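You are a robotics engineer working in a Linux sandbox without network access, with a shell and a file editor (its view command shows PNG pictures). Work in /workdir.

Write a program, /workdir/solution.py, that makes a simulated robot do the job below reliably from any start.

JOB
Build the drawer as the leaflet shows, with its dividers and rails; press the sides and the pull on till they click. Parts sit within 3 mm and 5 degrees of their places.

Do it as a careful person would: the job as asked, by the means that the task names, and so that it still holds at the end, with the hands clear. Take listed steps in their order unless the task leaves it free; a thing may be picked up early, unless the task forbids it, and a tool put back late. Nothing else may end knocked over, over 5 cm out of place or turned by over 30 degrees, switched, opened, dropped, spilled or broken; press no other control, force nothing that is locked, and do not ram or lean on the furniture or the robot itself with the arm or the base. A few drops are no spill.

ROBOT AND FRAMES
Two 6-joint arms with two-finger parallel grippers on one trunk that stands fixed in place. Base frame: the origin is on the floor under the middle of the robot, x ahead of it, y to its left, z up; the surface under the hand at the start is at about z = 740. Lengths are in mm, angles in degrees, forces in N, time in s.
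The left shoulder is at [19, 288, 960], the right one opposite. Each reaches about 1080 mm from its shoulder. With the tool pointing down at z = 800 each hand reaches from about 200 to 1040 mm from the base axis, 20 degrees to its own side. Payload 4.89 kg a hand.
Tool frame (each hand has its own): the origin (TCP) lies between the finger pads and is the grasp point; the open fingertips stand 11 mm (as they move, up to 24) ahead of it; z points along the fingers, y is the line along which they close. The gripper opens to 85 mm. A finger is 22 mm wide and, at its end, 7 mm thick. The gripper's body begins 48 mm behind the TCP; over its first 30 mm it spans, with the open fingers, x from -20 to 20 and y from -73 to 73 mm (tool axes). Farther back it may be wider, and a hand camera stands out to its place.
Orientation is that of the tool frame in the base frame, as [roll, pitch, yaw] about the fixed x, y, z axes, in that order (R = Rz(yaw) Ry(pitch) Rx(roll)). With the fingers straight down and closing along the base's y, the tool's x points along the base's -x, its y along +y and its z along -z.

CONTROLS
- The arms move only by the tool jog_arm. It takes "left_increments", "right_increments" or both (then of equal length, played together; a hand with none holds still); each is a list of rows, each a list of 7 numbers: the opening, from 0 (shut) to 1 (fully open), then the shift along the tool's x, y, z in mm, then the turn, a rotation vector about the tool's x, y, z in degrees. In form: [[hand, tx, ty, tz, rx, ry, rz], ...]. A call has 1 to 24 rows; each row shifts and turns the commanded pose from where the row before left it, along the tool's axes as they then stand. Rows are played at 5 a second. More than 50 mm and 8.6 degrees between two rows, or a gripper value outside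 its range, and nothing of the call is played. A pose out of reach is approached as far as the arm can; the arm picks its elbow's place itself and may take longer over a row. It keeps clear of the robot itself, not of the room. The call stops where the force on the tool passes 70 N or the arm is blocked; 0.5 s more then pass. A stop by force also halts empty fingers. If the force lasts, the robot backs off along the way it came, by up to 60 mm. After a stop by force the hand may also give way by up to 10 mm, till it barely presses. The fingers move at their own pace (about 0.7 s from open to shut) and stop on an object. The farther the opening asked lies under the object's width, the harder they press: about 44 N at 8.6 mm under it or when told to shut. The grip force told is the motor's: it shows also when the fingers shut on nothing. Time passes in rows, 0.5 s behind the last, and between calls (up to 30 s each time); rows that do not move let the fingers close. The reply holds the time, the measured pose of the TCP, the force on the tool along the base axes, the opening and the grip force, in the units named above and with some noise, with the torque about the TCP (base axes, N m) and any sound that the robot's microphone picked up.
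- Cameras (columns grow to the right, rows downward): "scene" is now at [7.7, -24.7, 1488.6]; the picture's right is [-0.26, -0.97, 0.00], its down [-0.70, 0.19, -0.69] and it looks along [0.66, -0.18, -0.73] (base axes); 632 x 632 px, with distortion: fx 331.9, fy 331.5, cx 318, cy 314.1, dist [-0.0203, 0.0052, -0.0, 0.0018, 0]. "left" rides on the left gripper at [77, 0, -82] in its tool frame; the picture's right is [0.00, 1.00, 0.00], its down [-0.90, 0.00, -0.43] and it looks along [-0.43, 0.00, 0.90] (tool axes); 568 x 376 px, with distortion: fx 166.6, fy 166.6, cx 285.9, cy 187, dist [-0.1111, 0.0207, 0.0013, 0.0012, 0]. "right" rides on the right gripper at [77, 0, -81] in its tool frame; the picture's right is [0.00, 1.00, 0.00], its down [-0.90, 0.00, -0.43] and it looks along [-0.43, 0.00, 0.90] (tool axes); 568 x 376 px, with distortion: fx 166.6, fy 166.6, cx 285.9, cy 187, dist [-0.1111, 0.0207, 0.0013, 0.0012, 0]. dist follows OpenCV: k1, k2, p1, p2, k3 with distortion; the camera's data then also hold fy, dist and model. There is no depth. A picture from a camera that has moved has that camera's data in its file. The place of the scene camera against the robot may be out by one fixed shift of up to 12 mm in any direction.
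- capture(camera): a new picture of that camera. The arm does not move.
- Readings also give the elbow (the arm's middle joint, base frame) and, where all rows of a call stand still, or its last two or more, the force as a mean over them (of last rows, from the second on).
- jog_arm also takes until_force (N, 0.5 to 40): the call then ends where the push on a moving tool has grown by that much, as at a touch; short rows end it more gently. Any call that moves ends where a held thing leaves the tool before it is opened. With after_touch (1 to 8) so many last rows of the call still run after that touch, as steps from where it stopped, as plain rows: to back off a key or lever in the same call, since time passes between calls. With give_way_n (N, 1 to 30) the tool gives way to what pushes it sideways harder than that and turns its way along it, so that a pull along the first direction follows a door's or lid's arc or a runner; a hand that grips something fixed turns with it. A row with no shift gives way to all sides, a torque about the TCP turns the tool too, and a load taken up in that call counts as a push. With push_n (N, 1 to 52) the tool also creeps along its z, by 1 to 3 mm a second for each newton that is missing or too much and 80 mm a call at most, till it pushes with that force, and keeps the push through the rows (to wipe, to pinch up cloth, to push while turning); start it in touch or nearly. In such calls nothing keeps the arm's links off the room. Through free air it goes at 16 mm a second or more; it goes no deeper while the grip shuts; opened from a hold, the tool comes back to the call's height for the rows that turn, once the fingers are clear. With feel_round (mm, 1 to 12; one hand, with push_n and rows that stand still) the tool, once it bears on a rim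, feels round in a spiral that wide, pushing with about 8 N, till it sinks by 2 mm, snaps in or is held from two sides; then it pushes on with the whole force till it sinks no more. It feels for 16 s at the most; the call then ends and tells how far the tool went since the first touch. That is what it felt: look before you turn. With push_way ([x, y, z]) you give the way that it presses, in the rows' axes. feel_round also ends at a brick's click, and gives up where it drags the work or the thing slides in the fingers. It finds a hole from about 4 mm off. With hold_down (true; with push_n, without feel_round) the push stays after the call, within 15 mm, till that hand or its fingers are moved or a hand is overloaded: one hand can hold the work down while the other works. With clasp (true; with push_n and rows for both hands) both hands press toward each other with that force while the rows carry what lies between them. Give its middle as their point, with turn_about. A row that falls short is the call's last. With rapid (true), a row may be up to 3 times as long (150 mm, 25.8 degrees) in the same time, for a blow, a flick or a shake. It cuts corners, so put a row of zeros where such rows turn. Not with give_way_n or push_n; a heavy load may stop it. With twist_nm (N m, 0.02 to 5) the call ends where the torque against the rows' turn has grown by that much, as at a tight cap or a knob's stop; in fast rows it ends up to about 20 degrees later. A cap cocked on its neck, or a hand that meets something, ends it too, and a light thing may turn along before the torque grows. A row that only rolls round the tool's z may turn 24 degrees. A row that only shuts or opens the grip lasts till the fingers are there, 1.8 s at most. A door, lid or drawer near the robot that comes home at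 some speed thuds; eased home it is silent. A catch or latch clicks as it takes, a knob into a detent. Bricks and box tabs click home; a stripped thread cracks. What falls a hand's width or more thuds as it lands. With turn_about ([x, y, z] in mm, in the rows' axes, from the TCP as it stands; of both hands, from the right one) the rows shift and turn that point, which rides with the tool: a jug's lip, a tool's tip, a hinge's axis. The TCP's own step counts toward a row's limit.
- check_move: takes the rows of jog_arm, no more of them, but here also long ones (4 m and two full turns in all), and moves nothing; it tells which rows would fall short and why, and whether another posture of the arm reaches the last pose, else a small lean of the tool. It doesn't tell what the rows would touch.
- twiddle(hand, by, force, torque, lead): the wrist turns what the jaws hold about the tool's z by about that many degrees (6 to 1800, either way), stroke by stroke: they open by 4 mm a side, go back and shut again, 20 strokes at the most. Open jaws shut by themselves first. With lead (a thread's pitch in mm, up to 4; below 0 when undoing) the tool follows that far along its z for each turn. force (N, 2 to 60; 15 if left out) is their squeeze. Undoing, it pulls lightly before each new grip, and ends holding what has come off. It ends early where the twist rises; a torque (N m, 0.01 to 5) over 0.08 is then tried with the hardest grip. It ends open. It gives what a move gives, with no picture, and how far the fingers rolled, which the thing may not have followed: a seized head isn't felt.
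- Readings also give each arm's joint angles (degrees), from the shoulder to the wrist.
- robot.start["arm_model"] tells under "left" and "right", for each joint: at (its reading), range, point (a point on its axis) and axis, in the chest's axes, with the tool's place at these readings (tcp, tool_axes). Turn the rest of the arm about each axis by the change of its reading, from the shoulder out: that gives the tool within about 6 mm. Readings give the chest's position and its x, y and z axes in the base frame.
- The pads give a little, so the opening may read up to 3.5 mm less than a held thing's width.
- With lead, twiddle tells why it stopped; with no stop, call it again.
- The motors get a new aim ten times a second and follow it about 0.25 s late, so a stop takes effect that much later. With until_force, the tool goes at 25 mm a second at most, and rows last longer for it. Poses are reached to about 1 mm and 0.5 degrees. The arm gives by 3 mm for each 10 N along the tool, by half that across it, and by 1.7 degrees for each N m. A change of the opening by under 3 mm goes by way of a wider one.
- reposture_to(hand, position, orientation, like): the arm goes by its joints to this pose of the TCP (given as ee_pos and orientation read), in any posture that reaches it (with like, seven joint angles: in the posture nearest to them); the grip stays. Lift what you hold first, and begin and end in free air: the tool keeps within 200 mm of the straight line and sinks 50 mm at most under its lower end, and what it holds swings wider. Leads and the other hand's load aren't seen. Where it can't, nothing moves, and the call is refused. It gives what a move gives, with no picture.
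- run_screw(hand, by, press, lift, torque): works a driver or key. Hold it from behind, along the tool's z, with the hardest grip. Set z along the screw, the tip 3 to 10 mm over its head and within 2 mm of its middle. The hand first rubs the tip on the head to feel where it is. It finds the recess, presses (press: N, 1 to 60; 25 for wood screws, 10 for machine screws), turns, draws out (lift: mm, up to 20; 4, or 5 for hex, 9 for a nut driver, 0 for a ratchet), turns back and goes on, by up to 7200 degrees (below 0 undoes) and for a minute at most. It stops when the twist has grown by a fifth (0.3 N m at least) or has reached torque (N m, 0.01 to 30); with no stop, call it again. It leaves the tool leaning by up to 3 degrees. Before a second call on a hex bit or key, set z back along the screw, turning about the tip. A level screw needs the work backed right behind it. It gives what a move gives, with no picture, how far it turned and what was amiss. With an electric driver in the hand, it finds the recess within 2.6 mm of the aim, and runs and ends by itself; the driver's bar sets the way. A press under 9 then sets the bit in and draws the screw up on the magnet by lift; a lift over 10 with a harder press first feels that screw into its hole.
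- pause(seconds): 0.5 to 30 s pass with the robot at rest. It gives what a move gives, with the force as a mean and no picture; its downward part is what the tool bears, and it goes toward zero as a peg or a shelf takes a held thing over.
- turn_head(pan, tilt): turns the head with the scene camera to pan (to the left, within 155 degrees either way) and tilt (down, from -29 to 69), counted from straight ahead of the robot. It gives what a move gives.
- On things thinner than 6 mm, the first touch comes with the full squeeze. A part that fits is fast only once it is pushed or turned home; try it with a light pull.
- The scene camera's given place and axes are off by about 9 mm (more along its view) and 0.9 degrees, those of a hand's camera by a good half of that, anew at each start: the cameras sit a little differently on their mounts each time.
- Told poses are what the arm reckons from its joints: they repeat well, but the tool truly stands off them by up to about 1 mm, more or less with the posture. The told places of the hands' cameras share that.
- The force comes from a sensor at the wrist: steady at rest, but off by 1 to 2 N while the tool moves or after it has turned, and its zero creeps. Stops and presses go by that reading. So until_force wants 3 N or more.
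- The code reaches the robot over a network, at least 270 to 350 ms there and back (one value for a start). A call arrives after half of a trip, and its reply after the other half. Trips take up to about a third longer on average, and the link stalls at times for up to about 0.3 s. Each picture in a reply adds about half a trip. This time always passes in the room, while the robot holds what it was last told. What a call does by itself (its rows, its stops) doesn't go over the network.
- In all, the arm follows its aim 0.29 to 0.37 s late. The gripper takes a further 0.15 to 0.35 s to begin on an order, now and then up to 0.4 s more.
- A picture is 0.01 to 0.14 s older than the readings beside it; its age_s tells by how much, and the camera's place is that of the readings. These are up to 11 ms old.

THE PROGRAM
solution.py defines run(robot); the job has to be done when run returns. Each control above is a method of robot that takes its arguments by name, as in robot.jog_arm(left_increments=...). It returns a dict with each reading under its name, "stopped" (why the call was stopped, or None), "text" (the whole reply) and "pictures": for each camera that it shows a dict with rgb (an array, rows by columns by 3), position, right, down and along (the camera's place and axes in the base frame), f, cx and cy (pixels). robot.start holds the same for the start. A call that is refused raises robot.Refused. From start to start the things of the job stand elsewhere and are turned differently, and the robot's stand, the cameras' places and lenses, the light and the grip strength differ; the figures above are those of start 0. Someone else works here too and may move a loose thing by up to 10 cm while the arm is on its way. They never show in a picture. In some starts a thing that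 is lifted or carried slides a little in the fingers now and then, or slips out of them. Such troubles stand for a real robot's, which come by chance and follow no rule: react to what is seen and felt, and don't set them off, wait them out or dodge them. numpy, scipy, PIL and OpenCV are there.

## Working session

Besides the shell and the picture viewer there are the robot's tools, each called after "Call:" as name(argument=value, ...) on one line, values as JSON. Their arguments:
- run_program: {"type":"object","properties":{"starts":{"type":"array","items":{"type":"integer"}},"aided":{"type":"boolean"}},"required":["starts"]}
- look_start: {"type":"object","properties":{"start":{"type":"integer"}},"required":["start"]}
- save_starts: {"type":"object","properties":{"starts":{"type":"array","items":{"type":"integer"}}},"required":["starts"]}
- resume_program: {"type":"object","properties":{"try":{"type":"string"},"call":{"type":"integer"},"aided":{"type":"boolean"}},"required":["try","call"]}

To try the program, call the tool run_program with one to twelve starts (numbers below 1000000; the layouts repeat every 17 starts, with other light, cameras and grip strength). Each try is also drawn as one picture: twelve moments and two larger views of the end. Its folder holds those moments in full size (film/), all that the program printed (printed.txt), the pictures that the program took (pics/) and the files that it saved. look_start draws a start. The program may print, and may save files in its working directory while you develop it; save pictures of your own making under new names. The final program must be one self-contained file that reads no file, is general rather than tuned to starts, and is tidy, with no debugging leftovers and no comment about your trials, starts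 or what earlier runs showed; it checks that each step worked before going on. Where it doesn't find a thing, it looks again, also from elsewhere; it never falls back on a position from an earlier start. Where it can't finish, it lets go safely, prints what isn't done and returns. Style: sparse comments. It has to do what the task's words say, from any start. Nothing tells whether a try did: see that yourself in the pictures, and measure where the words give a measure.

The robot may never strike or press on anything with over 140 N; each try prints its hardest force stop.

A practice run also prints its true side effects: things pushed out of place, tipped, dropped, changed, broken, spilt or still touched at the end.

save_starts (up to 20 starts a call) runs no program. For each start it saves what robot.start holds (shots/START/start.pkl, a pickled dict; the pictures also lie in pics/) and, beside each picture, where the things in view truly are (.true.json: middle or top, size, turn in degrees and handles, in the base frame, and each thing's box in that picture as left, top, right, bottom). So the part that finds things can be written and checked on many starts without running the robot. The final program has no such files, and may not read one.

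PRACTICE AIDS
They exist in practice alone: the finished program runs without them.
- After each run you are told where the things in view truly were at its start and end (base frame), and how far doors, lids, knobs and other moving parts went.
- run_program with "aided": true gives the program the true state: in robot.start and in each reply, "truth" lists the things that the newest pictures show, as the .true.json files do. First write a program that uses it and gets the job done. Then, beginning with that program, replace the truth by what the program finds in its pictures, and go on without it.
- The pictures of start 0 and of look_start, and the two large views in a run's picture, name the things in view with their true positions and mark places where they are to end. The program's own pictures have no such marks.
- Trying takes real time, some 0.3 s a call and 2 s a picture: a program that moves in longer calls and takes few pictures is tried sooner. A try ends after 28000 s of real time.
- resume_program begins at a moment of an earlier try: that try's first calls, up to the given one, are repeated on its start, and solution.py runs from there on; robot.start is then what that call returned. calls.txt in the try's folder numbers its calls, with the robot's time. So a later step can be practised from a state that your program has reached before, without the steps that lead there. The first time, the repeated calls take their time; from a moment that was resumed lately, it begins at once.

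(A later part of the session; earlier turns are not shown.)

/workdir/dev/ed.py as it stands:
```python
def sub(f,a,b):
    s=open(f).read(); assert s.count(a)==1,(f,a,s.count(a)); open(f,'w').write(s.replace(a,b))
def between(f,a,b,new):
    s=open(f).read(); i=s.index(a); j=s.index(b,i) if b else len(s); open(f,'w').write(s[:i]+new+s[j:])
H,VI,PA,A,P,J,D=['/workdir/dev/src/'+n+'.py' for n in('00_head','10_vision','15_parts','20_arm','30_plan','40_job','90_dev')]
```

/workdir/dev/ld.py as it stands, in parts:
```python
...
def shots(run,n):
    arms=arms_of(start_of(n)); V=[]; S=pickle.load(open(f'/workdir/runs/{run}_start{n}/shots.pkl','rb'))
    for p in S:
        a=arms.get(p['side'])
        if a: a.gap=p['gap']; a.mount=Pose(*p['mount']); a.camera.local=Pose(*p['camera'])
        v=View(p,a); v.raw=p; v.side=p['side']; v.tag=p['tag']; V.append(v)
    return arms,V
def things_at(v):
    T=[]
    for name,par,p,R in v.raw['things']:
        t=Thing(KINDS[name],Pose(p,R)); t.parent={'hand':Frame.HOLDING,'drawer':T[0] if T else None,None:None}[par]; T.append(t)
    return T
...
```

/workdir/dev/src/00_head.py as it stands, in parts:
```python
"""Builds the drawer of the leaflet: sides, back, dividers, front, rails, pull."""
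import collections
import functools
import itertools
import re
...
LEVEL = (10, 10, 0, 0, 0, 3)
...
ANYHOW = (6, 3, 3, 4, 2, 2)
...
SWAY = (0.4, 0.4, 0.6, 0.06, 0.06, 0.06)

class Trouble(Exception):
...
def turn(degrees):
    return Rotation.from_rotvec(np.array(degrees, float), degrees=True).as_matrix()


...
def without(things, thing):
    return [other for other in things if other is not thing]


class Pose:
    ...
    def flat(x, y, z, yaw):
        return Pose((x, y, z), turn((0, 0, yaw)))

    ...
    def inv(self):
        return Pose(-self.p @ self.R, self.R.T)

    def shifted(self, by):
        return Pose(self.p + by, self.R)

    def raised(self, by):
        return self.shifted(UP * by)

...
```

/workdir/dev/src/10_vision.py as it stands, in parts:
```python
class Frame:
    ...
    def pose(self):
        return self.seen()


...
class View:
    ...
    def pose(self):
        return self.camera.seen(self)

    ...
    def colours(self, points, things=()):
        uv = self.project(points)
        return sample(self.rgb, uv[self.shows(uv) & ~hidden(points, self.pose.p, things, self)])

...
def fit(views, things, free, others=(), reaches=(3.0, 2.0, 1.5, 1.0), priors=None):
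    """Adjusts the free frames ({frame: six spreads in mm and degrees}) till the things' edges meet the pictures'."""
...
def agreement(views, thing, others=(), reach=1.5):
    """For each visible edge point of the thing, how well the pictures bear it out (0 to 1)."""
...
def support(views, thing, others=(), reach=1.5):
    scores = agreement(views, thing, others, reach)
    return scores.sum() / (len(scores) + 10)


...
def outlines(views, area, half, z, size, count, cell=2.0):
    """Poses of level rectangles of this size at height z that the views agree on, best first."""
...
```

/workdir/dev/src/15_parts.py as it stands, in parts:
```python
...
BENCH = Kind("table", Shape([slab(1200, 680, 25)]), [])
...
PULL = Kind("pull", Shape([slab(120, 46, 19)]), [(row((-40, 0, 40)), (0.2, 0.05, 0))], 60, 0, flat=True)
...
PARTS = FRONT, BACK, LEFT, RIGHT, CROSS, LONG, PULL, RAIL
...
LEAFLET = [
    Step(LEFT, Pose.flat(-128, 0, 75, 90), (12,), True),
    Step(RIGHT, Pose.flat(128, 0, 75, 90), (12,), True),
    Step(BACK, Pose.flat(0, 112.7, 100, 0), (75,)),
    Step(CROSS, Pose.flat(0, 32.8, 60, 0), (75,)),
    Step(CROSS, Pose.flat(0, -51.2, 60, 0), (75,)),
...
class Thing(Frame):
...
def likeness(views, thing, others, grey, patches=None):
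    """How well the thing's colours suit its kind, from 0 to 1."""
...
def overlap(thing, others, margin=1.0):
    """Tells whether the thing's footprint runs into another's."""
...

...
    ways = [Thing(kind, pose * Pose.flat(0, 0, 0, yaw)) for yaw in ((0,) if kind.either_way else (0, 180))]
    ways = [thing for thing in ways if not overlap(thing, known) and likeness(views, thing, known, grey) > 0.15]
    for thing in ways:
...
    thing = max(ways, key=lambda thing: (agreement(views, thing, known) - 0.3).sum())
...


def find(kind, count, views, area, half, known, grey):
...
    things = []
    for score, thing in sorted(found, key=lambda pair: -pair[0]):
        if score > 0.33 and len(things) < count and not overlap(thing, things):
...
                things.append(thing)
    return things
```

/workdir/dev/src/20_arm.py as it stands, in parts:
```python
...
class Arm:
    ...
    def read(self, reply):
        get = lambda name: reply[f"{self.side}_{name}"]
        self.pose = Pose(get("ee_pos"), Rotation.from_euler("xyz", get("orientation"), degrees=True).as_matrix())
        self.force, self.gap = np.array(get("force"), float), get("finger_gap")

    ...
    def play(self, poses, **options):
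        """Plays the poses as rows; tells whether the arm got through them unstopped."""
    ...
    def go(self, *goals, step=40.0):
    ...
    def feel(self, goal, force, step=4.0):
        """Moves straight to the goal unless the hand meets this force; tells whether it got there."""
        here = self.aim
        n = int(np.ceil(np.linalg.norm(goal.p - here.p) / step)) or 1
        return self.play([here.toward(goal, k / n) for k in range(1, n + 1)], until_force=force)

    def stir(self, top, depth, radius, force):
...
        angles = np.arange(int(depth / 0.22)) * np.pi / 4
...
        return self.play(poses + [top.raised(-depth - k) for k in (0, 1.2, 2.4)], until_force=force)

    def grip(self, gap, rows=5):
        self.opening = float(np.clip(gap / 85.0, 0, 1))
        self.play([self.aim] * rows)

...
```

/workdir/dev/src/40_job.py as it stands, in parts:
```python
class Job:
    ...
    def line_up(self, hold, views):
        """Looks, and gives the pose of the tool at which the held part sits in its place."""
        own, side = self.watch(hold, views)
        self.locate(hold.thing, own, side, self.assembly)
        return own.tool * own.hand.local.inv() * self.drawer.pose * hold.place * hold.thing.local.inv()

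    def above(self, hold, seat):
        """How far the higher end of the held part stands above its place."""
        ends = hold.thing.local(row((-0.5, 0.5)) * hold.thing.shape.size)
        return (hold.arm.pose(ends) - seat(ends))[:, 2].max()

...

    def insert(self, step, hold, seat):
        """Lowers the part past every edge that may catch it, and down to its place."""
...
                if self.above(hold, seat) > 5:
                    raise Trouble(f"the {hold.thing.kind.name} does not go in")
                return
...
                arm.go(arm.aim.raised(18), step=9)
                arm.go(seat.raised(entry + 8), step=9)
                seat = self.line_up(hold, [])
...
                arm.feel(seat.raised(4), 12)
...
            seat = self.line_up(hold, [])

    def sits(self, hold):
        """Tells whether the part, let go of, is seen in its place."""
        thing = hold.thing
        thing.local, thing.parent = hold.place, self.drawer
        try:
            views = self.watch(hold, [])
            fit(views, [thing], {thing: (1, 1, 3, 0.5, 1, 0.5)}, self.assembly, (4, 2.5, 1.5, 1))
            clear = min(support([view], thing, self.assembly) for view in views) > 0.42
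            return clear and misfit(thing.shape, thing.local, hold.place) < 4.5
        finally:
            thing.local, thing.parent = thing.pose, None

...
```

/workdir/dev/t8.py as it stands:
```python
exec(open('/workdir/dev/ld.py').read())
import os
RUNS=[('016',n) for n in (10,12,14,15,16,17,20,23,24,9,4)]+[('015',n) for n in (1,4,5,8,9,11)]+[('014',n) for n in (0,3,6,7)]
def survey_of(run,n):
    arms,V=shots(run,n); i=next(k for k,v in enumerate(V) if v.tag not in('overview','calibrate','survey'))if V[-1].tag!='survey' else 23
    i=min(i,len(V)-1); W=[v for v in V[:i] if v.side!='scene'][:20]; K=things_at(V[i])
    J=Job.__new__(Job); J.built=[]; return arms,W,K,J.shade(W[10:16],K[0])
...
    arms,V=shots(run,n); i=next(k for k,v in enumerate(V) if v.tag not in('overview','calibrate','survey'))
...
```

```bash
cd /workdir; rm -f dev/patch.py; python3 - <<'E'
exec(open('/workdir/dev/ed.py').read())
S='/workdir/dev/src/17_stray.py'
sub(H,"import functools\n","import collections\nimport functools\n")
sub(H,"SWAY = (","STIRS = (1.2, 1.6, 2.0, 2.5, 1.6, 3.0)\nSWAY = (")
between(PA,"def find(kind,",None,'''def match(kind, pose, views, known, grey):
    """A thing of this kind fitted near the pose, whichever way round suits, and how well it suits."""
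    ways = [Thing(kind, pose * Pose.flat(0, 0, 0, yaw)) for yaw in ((0,) if kind.either_way else (0, 180))]
    ways = [thing for thing in ways if not overlap(thing, known) and likeness(views, thing, known, grey) > 0.15]
    for thing in ways:
        fit(views, [thing], {thing: thing.freedom}, known, reaches=(2.0, 1.2))
    if not ways:
        return 0.0, None
    thing = max(ways, key=lambda thing: (agreement(views, thing, known) - 0.3).sum())
    return support(views, thing, known) * likeness(views, thing, known, grey) ** 0.3, thing


def find(kind, count, views, area, half, known, grey):
    """The upright things of this kind that the views show in the area, apart from the known ones."""
    rivals = [other for other in without(PARTS, kind) if other.tops == kind.tops]
    found = [match(kind, pose, views, known, grey)
             for z in kind.tops for pose in outlines(views, area, half, z, kind.shape.size, 6 + 2 * count)]
    things = []
    for score, thing in sorted(found, key=lambda pair: -pair[0]):
        if score > 0.33 and len(things) < count and not overlap(thing, things):
            if all(match(rival, thing.pose, views, known, grey)[0] < score for rival in rivals):
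                things.append(thing)
    return things
''')
between(A,"    def stir(","    def grip(",'''    def stir(self, top, depth, radius, force):
        """Sinks from the top pose in small circles, so that an edge finds its slot; wider ones twist a little too."""
        angles = np.arange(int(depth / 0.22)) * np.pi / 4
        poses = [Pose(top.p + (radius * np.cos(a), radius * np.sin(a), -depth * a / angles[-1]),
                      turn((0, 0, 0.8 * (radius - STIRS[0]) * np.sin(0.62 * a))) @ top.R) for a in angles]
        return self.play(poses + [top.raised(-depth - k) for k in (0, 1.2, 2.4)], until_force=force)

''')
between(J,"    def insert(","    def sits(",'''    def insert(self, step, hold, seat):
        """Lowers the part past every edge that may catch it, and down to its place."""
        arm, tries = hold.arm, collections.Counter()
        while not (tries[0] and self.above(hold, seat) < 4 and ("snap" in self.sounds or not step.clicks)):
            entry = next((entry for entry in step.entries if self.above(hold, seat) > entry - 3), 0)
            if tries[entry] == (len(STIRS) if entry else 3):
                if self.above(hold, seat) > 5:
                    raise Trouble(f"the {hold.thing.kind.name} does not go in")
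                return
            if entry and tries[entry]:
                arm.go(arm.aim.raised(18), step=9)
                arm.go(seat.raised(entry + 8), step=9)
                seat = self.line_up(hold, [])
            if entry and arm.feel(seat.raised(entry + 2.5), 12):
                arm.stir(seat.raised(entry + 2.5), 8, STIRS[tries[entry]], 14)
            if not entry:
                arm.feel(seat.raised(4), 12)
                arm.feel(seat.raised(-8), 10 + 5 * tries[0], 1.5)
            tries[entry] += 1
            seat = self.line_up(hold, [])

''')
E
cat > /tmp/p4.py <<'E'
exec(open('/workdir/dev/t8.py').read())
import re
for run,n in eval(sys.argv[1]):
    arms,W,K,grey=survey_of2(run,n)
    l=[x for x in open(f'/workdir/runs/{run}_start{n}/log.txt') if x.startswith('overview')][0]
    b,d=[[float(x) for x in m.split()] for m in re.findall(r'\[(.*?)\]',l)]
    bench=Thing(BENCH,Pose.flat(*b).shifted(K[0].pose.p-d[:3])); b1=bench.pose
    t0=time.time(); fit(W,[bench],{bench:LEVEL},K,reaches=(8,5,3,2))
    rel=bench.pose.inv()*K[0].pose
    known=[K[0]]
    for kind in PARTS: known+=find(kind,sum(s.kind is kind for s in LEAFLET),W,bench.pose,(600,340),known,grey)
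    bad=[(t.kind.name,t.pose.p.round()) for t in known[1:] if not any(o.kind is t.kind and np.linalg.norm(o.pose.p-t.pose.p)<4 and (t.kind.either_way or t.kind is PULL or o.pose.R[:,0]@t.pose.R[:,0]>0) for o in K)]
    print(run,n,'shift',(b1.p-b[:3])[:2].round(),'fit',(bench.pose.p-b1.p)[:2].round(),'%.1f'%(bench.pose.yaw-b1.yaw),'s%.2f'%support(W,bench,K),'rel',rel.p[:2].round(1),round(rel.yaw,1),len(known)-1,len(K)-1,bad,'%.0fs'%(time.time()-t0),flush=True)
E
cat >> dev/t8.py <<'E'
def survey_of2(run,n):
    arms,V=shots(run,n); i=next(k for k,v in enumerate(V) if v.tag not in('overview','calibrate','survey'))
    W=[v for v in V[:i] if v.side!='scene'][:20]; K=things_at(V[i]); spots=K[0].pose([(x,y,0) for x in(-80,0,80) for y in(-70,-10,70)])
    return arms,W,K,np.median(np.concatenate([v.colours(spots) for v in W[10:16]]),0)+4
E
(python3 /tmp/p4.py "[('016',n) for n in (10,12,14,15,17,20,23,24,9)]" > /tmp/a.txt &  python3 /tmp/p4.py "[('020',16),('020',13),('020',11),('020',4),('019',2),('015',5),('015',8),('014',0),('014',3),('014',7)]" >/tmp/b.txt; wait); cat /tmp/a.txt /tmp/b.txt
```

```text
Still running in the background as job /tmp/bash_jobs.1000/d32891ca8498 (pid 6875).
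```

```bash
cd /workdir; cat /tmp/bash_jobs.1000/d32891ca8498/rc /tmp/bash_jobs.1000/d32891ca8498/stderr 2>/dev/null; cat /tmp/a.txt /tmp/b.txt; ps aux | grep p4.py | head -3
```

```text
0
016 10 shift [ 0. 23.] fit [ 0. -7.] 0.7 s0.48 rel [ 14.1 170.2] 6.1 11 11 [] 111s
016 12 shift [-32.  14.] fit [4. 1.] -0.3 s0.47 rel [-12.1 159.3] -172.6 11 11 [] 110s
016 14 shift [ 34. -14.] fit [-5. 10.] 0.6 s0.45 rel [ 17.1 170. ] -178.7 11 11 [] 117s
016 15 shift [-15.   3.] fit [0. 4.] -0.4 s0.48 rel [-25.5 150.1] 179.6 11 11 [] 111s
016 17 shift [15. -0.] fit [-1. -6.] 1.1 s0.49 rel [-11.2 144. ] -175.8 11 11 [] 110s
016 20 shift [-16.  -4.] fit [ 1. -5.] -0.1 s0.50 rel [ 50. 156.] 171.0 11 11 [] 109s
016 23 shift [-15. -13.] fit [ 2. -3.] -0.5 s0.53 rel [  1.6 172. ] -174.5 11 11 [] 110s
016 24 shift [14. -8.] fit [-2.  8.] -0.2 s0.50 rel [-38.4 173.3] -84.1 11 11 [] 106s
016 9 shift [  8. -17.] fit [-3.  5.] 0.0 s0.47 rel [-14.4 182.4] 173.6 11 11 [] 123s
020 16 shift [  4. -24.] fit [-1. -0.] 0.7 s0.49 rel [ -2.9 154.2] -174.8 11 11 [] 109s
020 13 shift [-52.   0.] fit [-0.  7.] -0.6 s0.28 rel [ -9.2 179.8] 163.1 11 11 [] 110s
020 11 shift [-21.  -1.] fit [ 5. -4.] 0.2 s0.55 rel [ -7.7 175.9] -100.4 11 11 [] 116s
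020 4 shift [79. 36.] fit [ -0. -13.] -0.2 s0.16 rel [ 52.1 165. ] -83.2 11 11 [] 104s
019 2 shift [11. -9.] fit [-2.  2.] 0.6 s0.47 rel [ 44.7 157.5] 91.8 11 11 [] 107s
015 5 shift [-16.   7.] fit [ -3. -11.] -1.1 s0.52 rel [ 41.8 192.9] 0.3 11 11 [] 107s
015 8 shift [-18.   4.] fit [-1. -4.] -0.6 s0.53 rel [  7.4 163.6] 172.1 11 11 [] 107s
014 0 shift [21. 10.] fit [0. 7.] 0.4 s0.49 rel [-10.4 145.5] -175.7 11 11 [] 115s
014 3 shift [-10.   3.] fit [0. 1.] 0.2 s0.53 rel [ 49.1 155.1] 171.0 11 11 [] 124s
014 7 shift [-16. -11.] fit [ 3. -4.] 0.3 s0.48 rel [-40.1 173.4] -84.2 11 11 [] 121s
agent     7009  0.0  0.0   4320  2684 ?        S    15:00   0:00 grep p4.py
```

```bash
cd /workdir; ls; ls dev dev/src; wc dev/src/*; cat dev/mk.sh; cat /tmp/bash_jobs.1000/d32891ca8498/stdout | tail -30
```

```text
__pycache__
dev
pics
runs
shots
solution.py
start0
view
dev:
cal0.py
cam.py
chaos.py
e1.py
e2.py
ed.py
ex1.py
ex2.py
ld.py
lg.sh
lg2.sh
lib0.py
m1.py
mk.sh
src
src_015
src_016
st.py
t1.py
t10.py
t11.py
t12.py
t2.py
t3.py
t4.py
t5.py
t6.py
t7.py
t8.py
t9.py
trace.py
v0.py

dev/src:
00_head.py
10_vision.py
15_parts.py
17_stray.py
20_arm.py
30_plan.py
40_job.py
90_dev.py
   77   246  1904 dev/src/00_head.py
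  273  1802 13954 dev/src/10_vision.py
  186  1203  8635 dev/src/15_parts.py
  150  1182  8858 dev/src/17_stray.py
  219  1211 10335 dev/src/20_arm.py
  148  1118  7926 dev/src/30_plan.py
  432  2298 21292 dev/src/40_job.py
   79   594  5237 dev/src/90_dev.py
 1564  9654 78141 total
cd /workdir
if [ "$1" = final ]; then cat dev/src/[0-8]*.py > solution.py; else cat dev/src/[0-9]*.py > solution.py; fi
python3 -m py_compile solution.py && wc -l solution.py
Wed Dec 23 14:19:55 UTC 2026
016 10 shift [ 0. 23.] fit [ 0. -7.] 0.7 s0.48 rel [ 14.1 170.2] 6.1 11 11 [] 111s
016 12 shift [-32.  14.] fit [4. 1.] -0.3 s0.47 rel [-12.1 159.3] -172.6 11 11 [] 110s
016 14 shift [ 34. -14.] fit [-5. 10.] 0.6 s0.45 rel [ 17.1 170. ] -178.7 11 11 [] 117s
016 15 shift [-15.   3.] fit [0. 4.] -0.4 s0.48 rel [-25.5 150.1] 179.6 11 11 [] 111s
016 17 shift [15. -0.] fit [-1. -6.] 1.1 s0.49 rel [-11.2 144. ] -175.8 11 11 [] 110s
016 20 shift [-16.  -4.] fit [ 1. -5.] -0.1 s0.50 rel [ 50. 156.] 171.0 11 11 [] 109s
016 23 shift [-15. -13.] fit [ 2. -3.] -0.5 s0.53 rel [  1.6 172. ] -174.5 11 11 [] 110s
016 24 shift [14. -8.] fit [-2.  8.] -0.2 s0.50 rel [-38.4 173.3] -84.1 11 11 [] 106s
016 9 shift [  8. -17.] fit [-3.  5.] 0.0 s0.47 rel [-14.4 182.4] 173.6 11 11 [] 123s
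020 16 shift [  4. -24.] fit [-1. -0.] 0.7 s0.49 rel [ -2.9 154.2] -174.8 11 11 [] 109s
020 13 shift [-52.   0.] fit [-0.  7.] -0.6 s0.28 rel [ -9.2 179.8] 163.1 11 11 [] 110s
020 11 shift [-21.  -1.] fit [ 5. -4.] 0.2 s0.55 rel [ -7.7 175.9] -100.4 11 11 [] 116s
020 4 shift [79. 36.] fit [ -0. -13.] -0.2 s0.16 rel [ 52.1 165. ] -83.2 11 11 [] 104s
019 2 shift [11. -9.] fit [-2.  2.] 0.6 s0.47 rel [ 44.7 157.5] 91.8 11 11 [] 107s
015 5 shift [-16.   7.] fit [ -3. -11.] -1.1 s0.52 rel [ 41.8 192.9] 0.3 11 11 [] 107s
015 8 shift [-18.   4.] fit [-1. -4.] -0.6 s0.53 rel [  7.4 163.6] 172.1 11 11 [] 107s
014 0 shift [21. 10.] fit [0. 7.] 0.4 s0.49 rel [-10.4 145.5] -175.7 11 11 [] 115s
014 3 shift [-10.   3.] fit [0. 1.] 0.2 s0.53 rel [ 49.1 155.1] 171.0 11 11 [] 124s
014 7 shift [-16. -11.] fit [ 3. -4.] 0.3 s0.48 rel [-40.1 173.4] -84.2 11 11 [] 121s
```

```bash
cd /workdir; cat dev/src/00_head* dev/src/10_vision*
```

```text
"""Builds the drawer of the leaflet: sides, back, dividers, front, rails, pull."""
import collections
import functools
import itertools
import re
from dataclasses import dataclass

import cv2
import numpy as np
from scipy.spatial.distance import cdist
from scipy.spatial.transform import Rotation

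TABLE = 740.0
UP = np.array([0.0, 0.0, 1.0])
DOWN = np.diag([-1.0, 1.0, -1.0])
LEVEL = (10, 10, 0, 0, 0, 3)
UPRIGHT = (4, 4, 0, 0, 0, 1.5)
STANDING = (4, 4, 0, 3, 0, 1.5)
LYING = (4, 0, 4, 0, 1.5, 0)
ANYHOW = (6, 3, 3, 4, 2, 2)
STIRS = (1.2, 1.6, 2.0, 2.5, 1.6, 3.0)
SWAY = (0.4, 0.4, 0.6, 0.06, 0.06, 0.06)


class Trouble(Exception):
    pass


def turn(degrees):
    return Rotation.from_rotvec(np.array(degrees, float), degrees=True).as_matrix()


def turn_of(matrix):
    return Rotation.from_matrix(matrix).as_rotvec(degrees=True)


def wrap(degrees):
    return (degrees + 180.0) % 360.0 - 180.0


def unit(v):
    return v / np.linalg.norm(v, axis=-1, keepdims=True)


def without(things, thing):
    return [other for other in things if other is not thing]


class Pose:
    def __init__(self, p=(0, 0, 0), R=np.eye(3)):
        self.p, self.R = np.array(p, float), R

    @staticmethod
    def flat(x, y, z, yaw):
        return Pose((x, y, z), turn((0, 0, yaw)))

    def __mul__(self, other):
        return Pose(self(other.p), self.R @ other.R)

    def __call__(self, points):
        return np.asarray(points, float) @ self.R.T + self.p

    def inv(self):
        return Pose(-self.p @ self.R, self.R.T)

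    def shifted(self, by):
        return Pose(self.p + by, self.R)

    def raised(self, by):
        return self.shifted(UP * by)

    def toward(self, other, share):
        return Pose(self.p + share * (other.p - self.p), self.R @ turn(share * turn_of(self.R.T @ other.R)))

    @property
    def yaw(self):
        return float(np.degrees(np.arctan2(self.R[1, 0], self.R[0, 0])))


class Frame:
    """A pose that a fit may adjust, given in its parent: the room (None), a frame, or one of a view's two hands."""
    LOOKING, HOLDING = "hand", "holder"

    def __init__(self, local, parent=None):
        self.local, self.parent = local, parent

    def chain(self, view=None):
        parent = getattr(view, self.parent) if isinstance(self.parent, str) else self.parent
        links = parent.chain(view) if parent else []
        return links + [(self, links[-1][1] * self.local if links else self.local)]

    def seen(self, view=None):
        return self.chain(view)[-1][1]

    @property
    def pose(self):
        return self.seen()


class Shape:
    """Solid boxes, boxes cut out of them and flat marks, each as (x0, x1, y0, y1, z0, z1).

    The origin is the middle of the top face of the first box, x runs along its length."""

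    def __init__(self, solids, cuts=(), marks=()):
        self.boxes = np.sort(np.array(solids, float).reshape(-1, 3, 2))
        self.size, self.middle = np.diff(self.boxes[0]).ravel(), self.boxes[0].mean(1)
        cuts = np.sort(np.array(cuts, float).reshape(-1, 3, 2))
        marks = np.sort(np.array(marks, float).reshape(-1, 3, 2))
        samples = []
        for box in [*self.boxes, *cuts, *marks]:
            for axis in range(3):
                length = box[axis, 1] - box[axis, 0]
                if length < 3:
                    continue
                margin = min(3.0, length * 0.4)
                spots = np.linspace(box[axis, 0] + margin, box[axis, 1] - margin, int(np.clip(length / 4, 3, 40)))
                i, j = (axis + 1) % 3, (axis + 2) % 3
                for a, b in itertools.product(set(box[i]), set(box[j])):
                    rows = np.zeros((len(spots), 4, 3))
                    rows[:, 0, axis], rows[:, 0, i], rows[:, 0, j] = spots, a, b
                    rows[:, 1, axis] = min(2.0, length * 0.2)
                    rows[:, 2, i], rows[:, 3, j] = box[i].sum() - 2 * a, box[j].sum() - 2 * b
                    samples.append(rows)
        samples = np.concatenate(samples)
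        filled = lambda p: within(p, self.boxes) & ~within(p, cuts)
        a, b = (0.05 * np.sign(samples[:, k]) for k in (2, 3))
        quarters = sum(filled(samples[:, 0] + s * a + t * b).astype(int) for s in (1, -1) for t in (1, -1))
        samples = samples[(quarters % 2 == 1) | ~a.any(1) | ~b.any(1)]
        self.points, self.tangents, self.faces = samples[:, 0], samples[:, 1], samples[:, 2:]

    def face(self, roll):
        """The frame of the long face that is turned so far from the top, with the box's width and height below it."""
        width, height = self.size[[2, 1] if roll % 180 else [1, 2]]
        return Pose(self.middle, turn((roll, 0, 0))) * Pose((0, 0, height / 2)), width, height


def within(points, boxes, margin=0.0):
    p = points[:, None]
    return ((p > boxes[..., 0] - margin) & (p < boxes[..., 1] + margin)).all(2).any(1)


def hidden(points, eye, things, view):
    """Tells for each point whether one of the things lies between it and the eye."""
    result = np.zeros(len(points), bool)
    for thing in things:
        back = thing.seen(view).inv()
        start = back(eye)
        rays = back(points) - start
        rays[np.abs(rays) < 1e-9] = 1e-9
        cuts = (thing.shape.boxes + [0.15, -0.15] - start[:, None]) / rays[:, None, :, None]
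        enter, leave = cuts.min(3).max(2), cuts.max(3).min(2)
        result |= ((enter < leave) & (enter < 1) & (leave > 0)).any(1)
    return result


def sample(image, uv, method=cv2.INTER_LINEAR):
    flat = uv.reshape(-1, 2).astype("f4")
    padded = np.resize(flat, (-(-len(flat) // 1024) or 1, 1024, 2))
    values = cv2.remap(image, padded, None, method, borderMode=cv2.BORDER_REPLICATE)
    return values.reshape(-1, *image.shape[2:])[:len(flat)].reshape(uv.shape[:-1] + image.shape[2:])


def doubled(image):
    gx, gy = (cv2.Sobel(image, cv2.CV_32F, *order, scale=0.125) for order in ((1, 0), (0, 1)))
    xx, yy, xy = (cv2.transform(a * b, np.ones((1, 3))) for a, b in ((gx, gx), (gy, gy), (gx, gy)))
    return np.stack([xx - yy, 2 * xy], -1) / (cv2.dilate(xx + yy, np.ones((3, 3))) + 0.002)[..., None]


class View:
    def __init__(self, picture, arm=None):
        told = told_pose(picture)
        self.hand = self.holder = Frame(told * arm.mount.inv() if arm else told)
        self.tool = self.hand.local
        self.camera = arm.camera if arm else self.hand
        self.gap = arm.gap if arm else None
        self.focus = np.array([picture["f"], picture["fy"]])
        self.centre = np.array([picture["cx"], picture["cy"]])
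        self.dist = picture["dist"]
        self.screens = []
        self.rgb = cv2.GaussianBlur(picture["rgb"].astype("f4"), (0, 0), 0.6)
        self.log = np.log(self.rgb + 25)

    @property
    def pose(self):
        return self.camera.seen(self)

    def grain(self):
        """The picture's edges as double-angle vectors."""
        return cv2.GaussianBlur(doubled(self.log), (0, 0), 0.9)

    def project(self, points):
        c = self.pose.inv()(points)
        depth = np.maximum(c[..., 2], 0.4 * np.linalg.norm(c, axis=-1) + 1e-6)
        x, y = c[..., 0] / depth, c[..., 1] / depth
        k1, k2, p1, p2, k3 = self.dist
        r = x * x + y * y
        s = 1 + r * (k1 + r * (k2 + r * k3))
        bent = np.stack([x * s + 2 * p1 * x * y + p2 * (r + 2 * x * x),
                         y * s + p1 * (r + 2 * y * y) + 2 * p2 * x * y], -1)
        return np.where((depth > c[..., 2])[..., None], -99.0, bent * self.focus + self.centre)

    def shows(self, uv):
        height, width = self.rgb.shape[:2]
        u, v = uv[..., 0], uv[..., 1]
        inside = (u > 3) & (u < width - 4) & (v > 3) & (v < height - 4)
        if self.gap is None:
            return inside
        off, low = np.abs(u - self.centre[0]), v - self.centre[1] - 10
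        fingers = (low > 0) & (off < 0.75 * self.gap + 32 + 1.45 * low)
        between = (off < 0.74 * self.gap - 8) & (low < 98)
        return inside & (between | ~fingers)

    def colours(self, points, things=()):
        uv = self.project(points)
        return sample(self.rgb, uv[self.shows(uv) & ~hidden(points, self.pose.p, things, self)])

    def outline(self, thing, things):
        """The thing's edge points that this view can tell apart, with their pixels and normals."""
        pose, shape, eye = thing.seen(self), thing.shape, self.pose.p
        points, tangents = pose(shape.points), shape.tangents @ pose.R.T
        uv = self.project(points)
        along = self.project(points + tangents) - uv
        normals = unit(along[:, ::-1] * [1, -1] + 1e-9)
        keep = self.shows(uv) & (np.linalg.norm(along, axis=1) > 0.25)
        for face, other in ((0, 1), (1, 0)):
            across = shape.faces[:, face] @ pose.R.T
            width = np.abs(((self.project(points + across / 20) - uv) * normals).sum(1)) * 20
            facing = ((shape.faces[:, other] @ pose.R.T) * (eye - points)).sum(1) < 0
            keep &= ~(facing & (width < 2.0))
        keep[keep] = ~hidden(points[keep], eye, {thing, *things, *self.screens}, self)
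        return points[keep], uv[keep], along[keep], normals[keep]

    def edges(self, uv, along, normals, reach):
        """Offset (pixels) and clearness of the likeliest edge across each point."""
        steps = np.arange(-np.ceil(reach) - 1, np.ceil(reach) + 1.1, 0.5)
        line = uv[:, None] + steps[:, None] * normals[:, None]
        profile = sum(sample(self.rgb, line + k * along[:, None], cv2.INTER_CUBIC) for k in (-1, 0, 1)) / 3
        slope = np.linalg.norm(profile[:, 2:] - profile[:, :-2], axis=2)
        before, peak, after = slope[:, :-2], slope[:, 1:-1], slope[:, 2:]
        offsets = steps[2:-2] + 0.25 * (before - after) / np.minimum(before - 2 * peak + after, -1e-6)
        noise = 3.0 + 0.03 * profile[:, 2:-2].mean(2) + 0.2 * slope.max(1, keepdims=True)
        clear = np.where((peak >= before) & (peak > after), peak ** 2 / (peak ** 2 + noise ** 2), 0.0)
        best = np.arange(len(uv)), np.argmax(clear / (1 + (1.5 * offsets / reach) ** 2), 1)
        return np.clip(offsets[best], -9, 9), clear[best]


def told_pose(picture):
    axes = np.stack([picture[name] for name in ("right", "down", "along")], 1)
    return Pose(picture["position"], Rotation.from_matrix(axes).as_matrix())


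def fit(views, things, free, others=(), reaches=(3.0, 2.0, 1.5, 1.0), priors=None):
    """Adjusts the free frames ({frame: six spreads in mm and degrees}) till the things' edges meet the pictures'."""
    frames = list(free)
    priors = {frame: (priors or {}).get(frame, frame.local) for frame in frames}
    stiffness = np.concatenate([1 / np.maximum(free[frame], 1e-3) ** 2 for frame in frames])
    for reach in reaches:
        found = []
        for view, thing in itertools.product(views, things):
            points, uv, along, normals = view.outline(thing, [*things, *others])
            if len(points):
                offsets, clear = view.edges(uv, along, normals, reach)
                found.append((view, thing, thing.seen(view).inv()(points), uv + offsets[:, None] * normals, normals, clear))
        for _ in range(3):
            drift = [priors[frame].inv() * frame.local for frame in frames]
            matrix = np.diag(stiffness)
            vector = -stiffness * np.concatenate([np.r_[d.p, turn_of(d.R)] for d in drift])
            for view, thing, local, edge, normals, clear in found:
                points = thing.seen(view)(local)
                moved = view.project(points[:, None] + np.vstack([np.zeros(3), 0.1 * np.eye(3)]))
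                across = ((moved - edge[:, None]) * normals[:, None]).sum(2)
                miss, slope = across[:, 0], (across[:, 1:] - across[:, :1]) / 0.1
                rows = np.zeros((len(points), 6 * len(frames)))
                for sign, links in ((1, thing.chain(view)), (-1, view.camera.chain(view))):
                    for frame, pose in links:
                        if frame in free:
                            k = 6 * frames.index(frame)
                            rows[:, k:k + 3] += sign * slope @ pose.R
                            rows[:, k + 3:k + 6] += sign * np.radians(np.cross(points - pose.p, slope)) @ pose.R
                weight = clear / (1 + (2.0 * miss / reach) ** 2) ** 2
                matrix += rows.T @ (rows * weight[:, None])
                vector -= rows.T @ (weight * miss)
            for frame, step in zip(frames, np.linalg.solve(matrix, vector).reshape(-1, 6)):
                frame.local = frame.local * Pose(step[:3], turn(step[3:]))


def agreement(views, thing, others=(), reach=1.5):
    """For each visible edge point of the thing, how well the pictures bear it out (0 to 1)."""
    scores = [np.zeros(0)]
    for view in views:
        points, uv, along, normals = view.outline(thing, others)
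        if len(points):
            offsets, clear = view.edges(uv, along, normals, reach)
            scores.append(clear * np.exp(-1.75 * (offsets / reach) ** 2))
    return np.concatenate(scores)


def support(views, thing, others=(), reach=1.5):
    scores = agreement(views, thing, others, reach)
    return scores.sum() / (len(scores) + 10)


def overall(views, things, others=()):
    scores = np.concatenate([agreement(views, thing, [*things, *others]) for thing in things])
    return scores.sum() / (len(scores) + 10)


def edge_field(views, frame, xs, ys):
    """The edges that the views show on a plane, as double-angle vectors averaged over the views."""
    coarse = frame(np.stack([*np.meshgrid(xs[::4], ys[::4]), np.zeros((len(ys[::4]), len(xs[::4])))], -1))
    index = np.stack(np.meshgrid(np.arange(len(xs)), np.arange(len(ys))), -1).astype("f4") / 4
    spread = lambda values: cv2.remap(values.astype("f4"), index, None, cv2.INTER_LINEAR, borderMode=cv2.BORDER_REPLICATE)
    field, total = 0.0, 0.0
    for view in views:
        uv = view.project(coarse)
        shown = cv2.erode(view.shows(uv).astype("u1"), np.ones((3, 3)))
        weight = spread(shown * np.maximum(unit(view.pose.p - coarse)[..., 2], 0) ** 3)
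        flat = cv2.remap(view.log, spread(uv), None, cv2.INTER_CUBIC)
        field = field + weight * (doubled(flat) @ (1, 1j))
        total = total + weight
    return field / (total + 0.15 * total.max() + 1e-6)


def outlines(views, area, half, z, size, count, cell=2.0):
    """Poses of level rectangles of this size at height z that the views agree on, best first."""
    xs, ys = (np.arange(-h, h + 1, cell) for h in half)
    frame = Pose((*area.p[:2], z), area.R)
    field = edge_field(views, frame, xs, ys)
    best, best_yaw = np.full(field.shape, -1.0), np.zeros(field.shape)
    radius = int(np.hypot(size[0], size[1]) / 2 / cell) + 2
    x, y = np.meshgrid(*[np.arange(-radius, radius + 1, dtype="f4") * cell] * 2)
    for yaw in np.linspace(0, np.pi, int(1.6 * radius), endpoint=False):
        a = np.abs(x * np.cos(yaw) + y * np.sin(yaw)) - size[0] / 2
        b = np.abs(y * np.cos(yaw) - x * np.sin(yaw)) - size[1] / 2
        flanks, ends = np.maximum(1 - np.abs(b) / cell, 0) * (a < 0), np.maximum(1 - np.abs(a) / cell, 0) * (b < 0)
        kernel = 0.25 * ends / ends.sum() - 0.75 * flanks / flanks.sum()
        score = cv2.filter2D((field * np.exp(-2j * yaw)).real.astype("f4"), -1, kernel.astype("f4"),
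                             borderType=cv2.BORDER_CONSTANT)
        best_yaw[score > best] = yaw
        best = np.maximum(best, score)
    poses, grid = [], np.stack([*np.meshgrid(xs, ys), np.zeros(field.shape)], -1)
    for _ in range(count):
        row, column = np.unravel_index(best.argmax(), best.shape)
        local = Pose.flat(xs[column], ys[row], 0, np.degrees(best_yaw[row, column]))
        poses.append(frame * local)
        near = np.abs(local.inv()(grid))
        best[(near[..., 0] < 0.15 * size[0]) & (near[..., 1] < 6 + 0.15 * size[1])] = -1
    return poses
```

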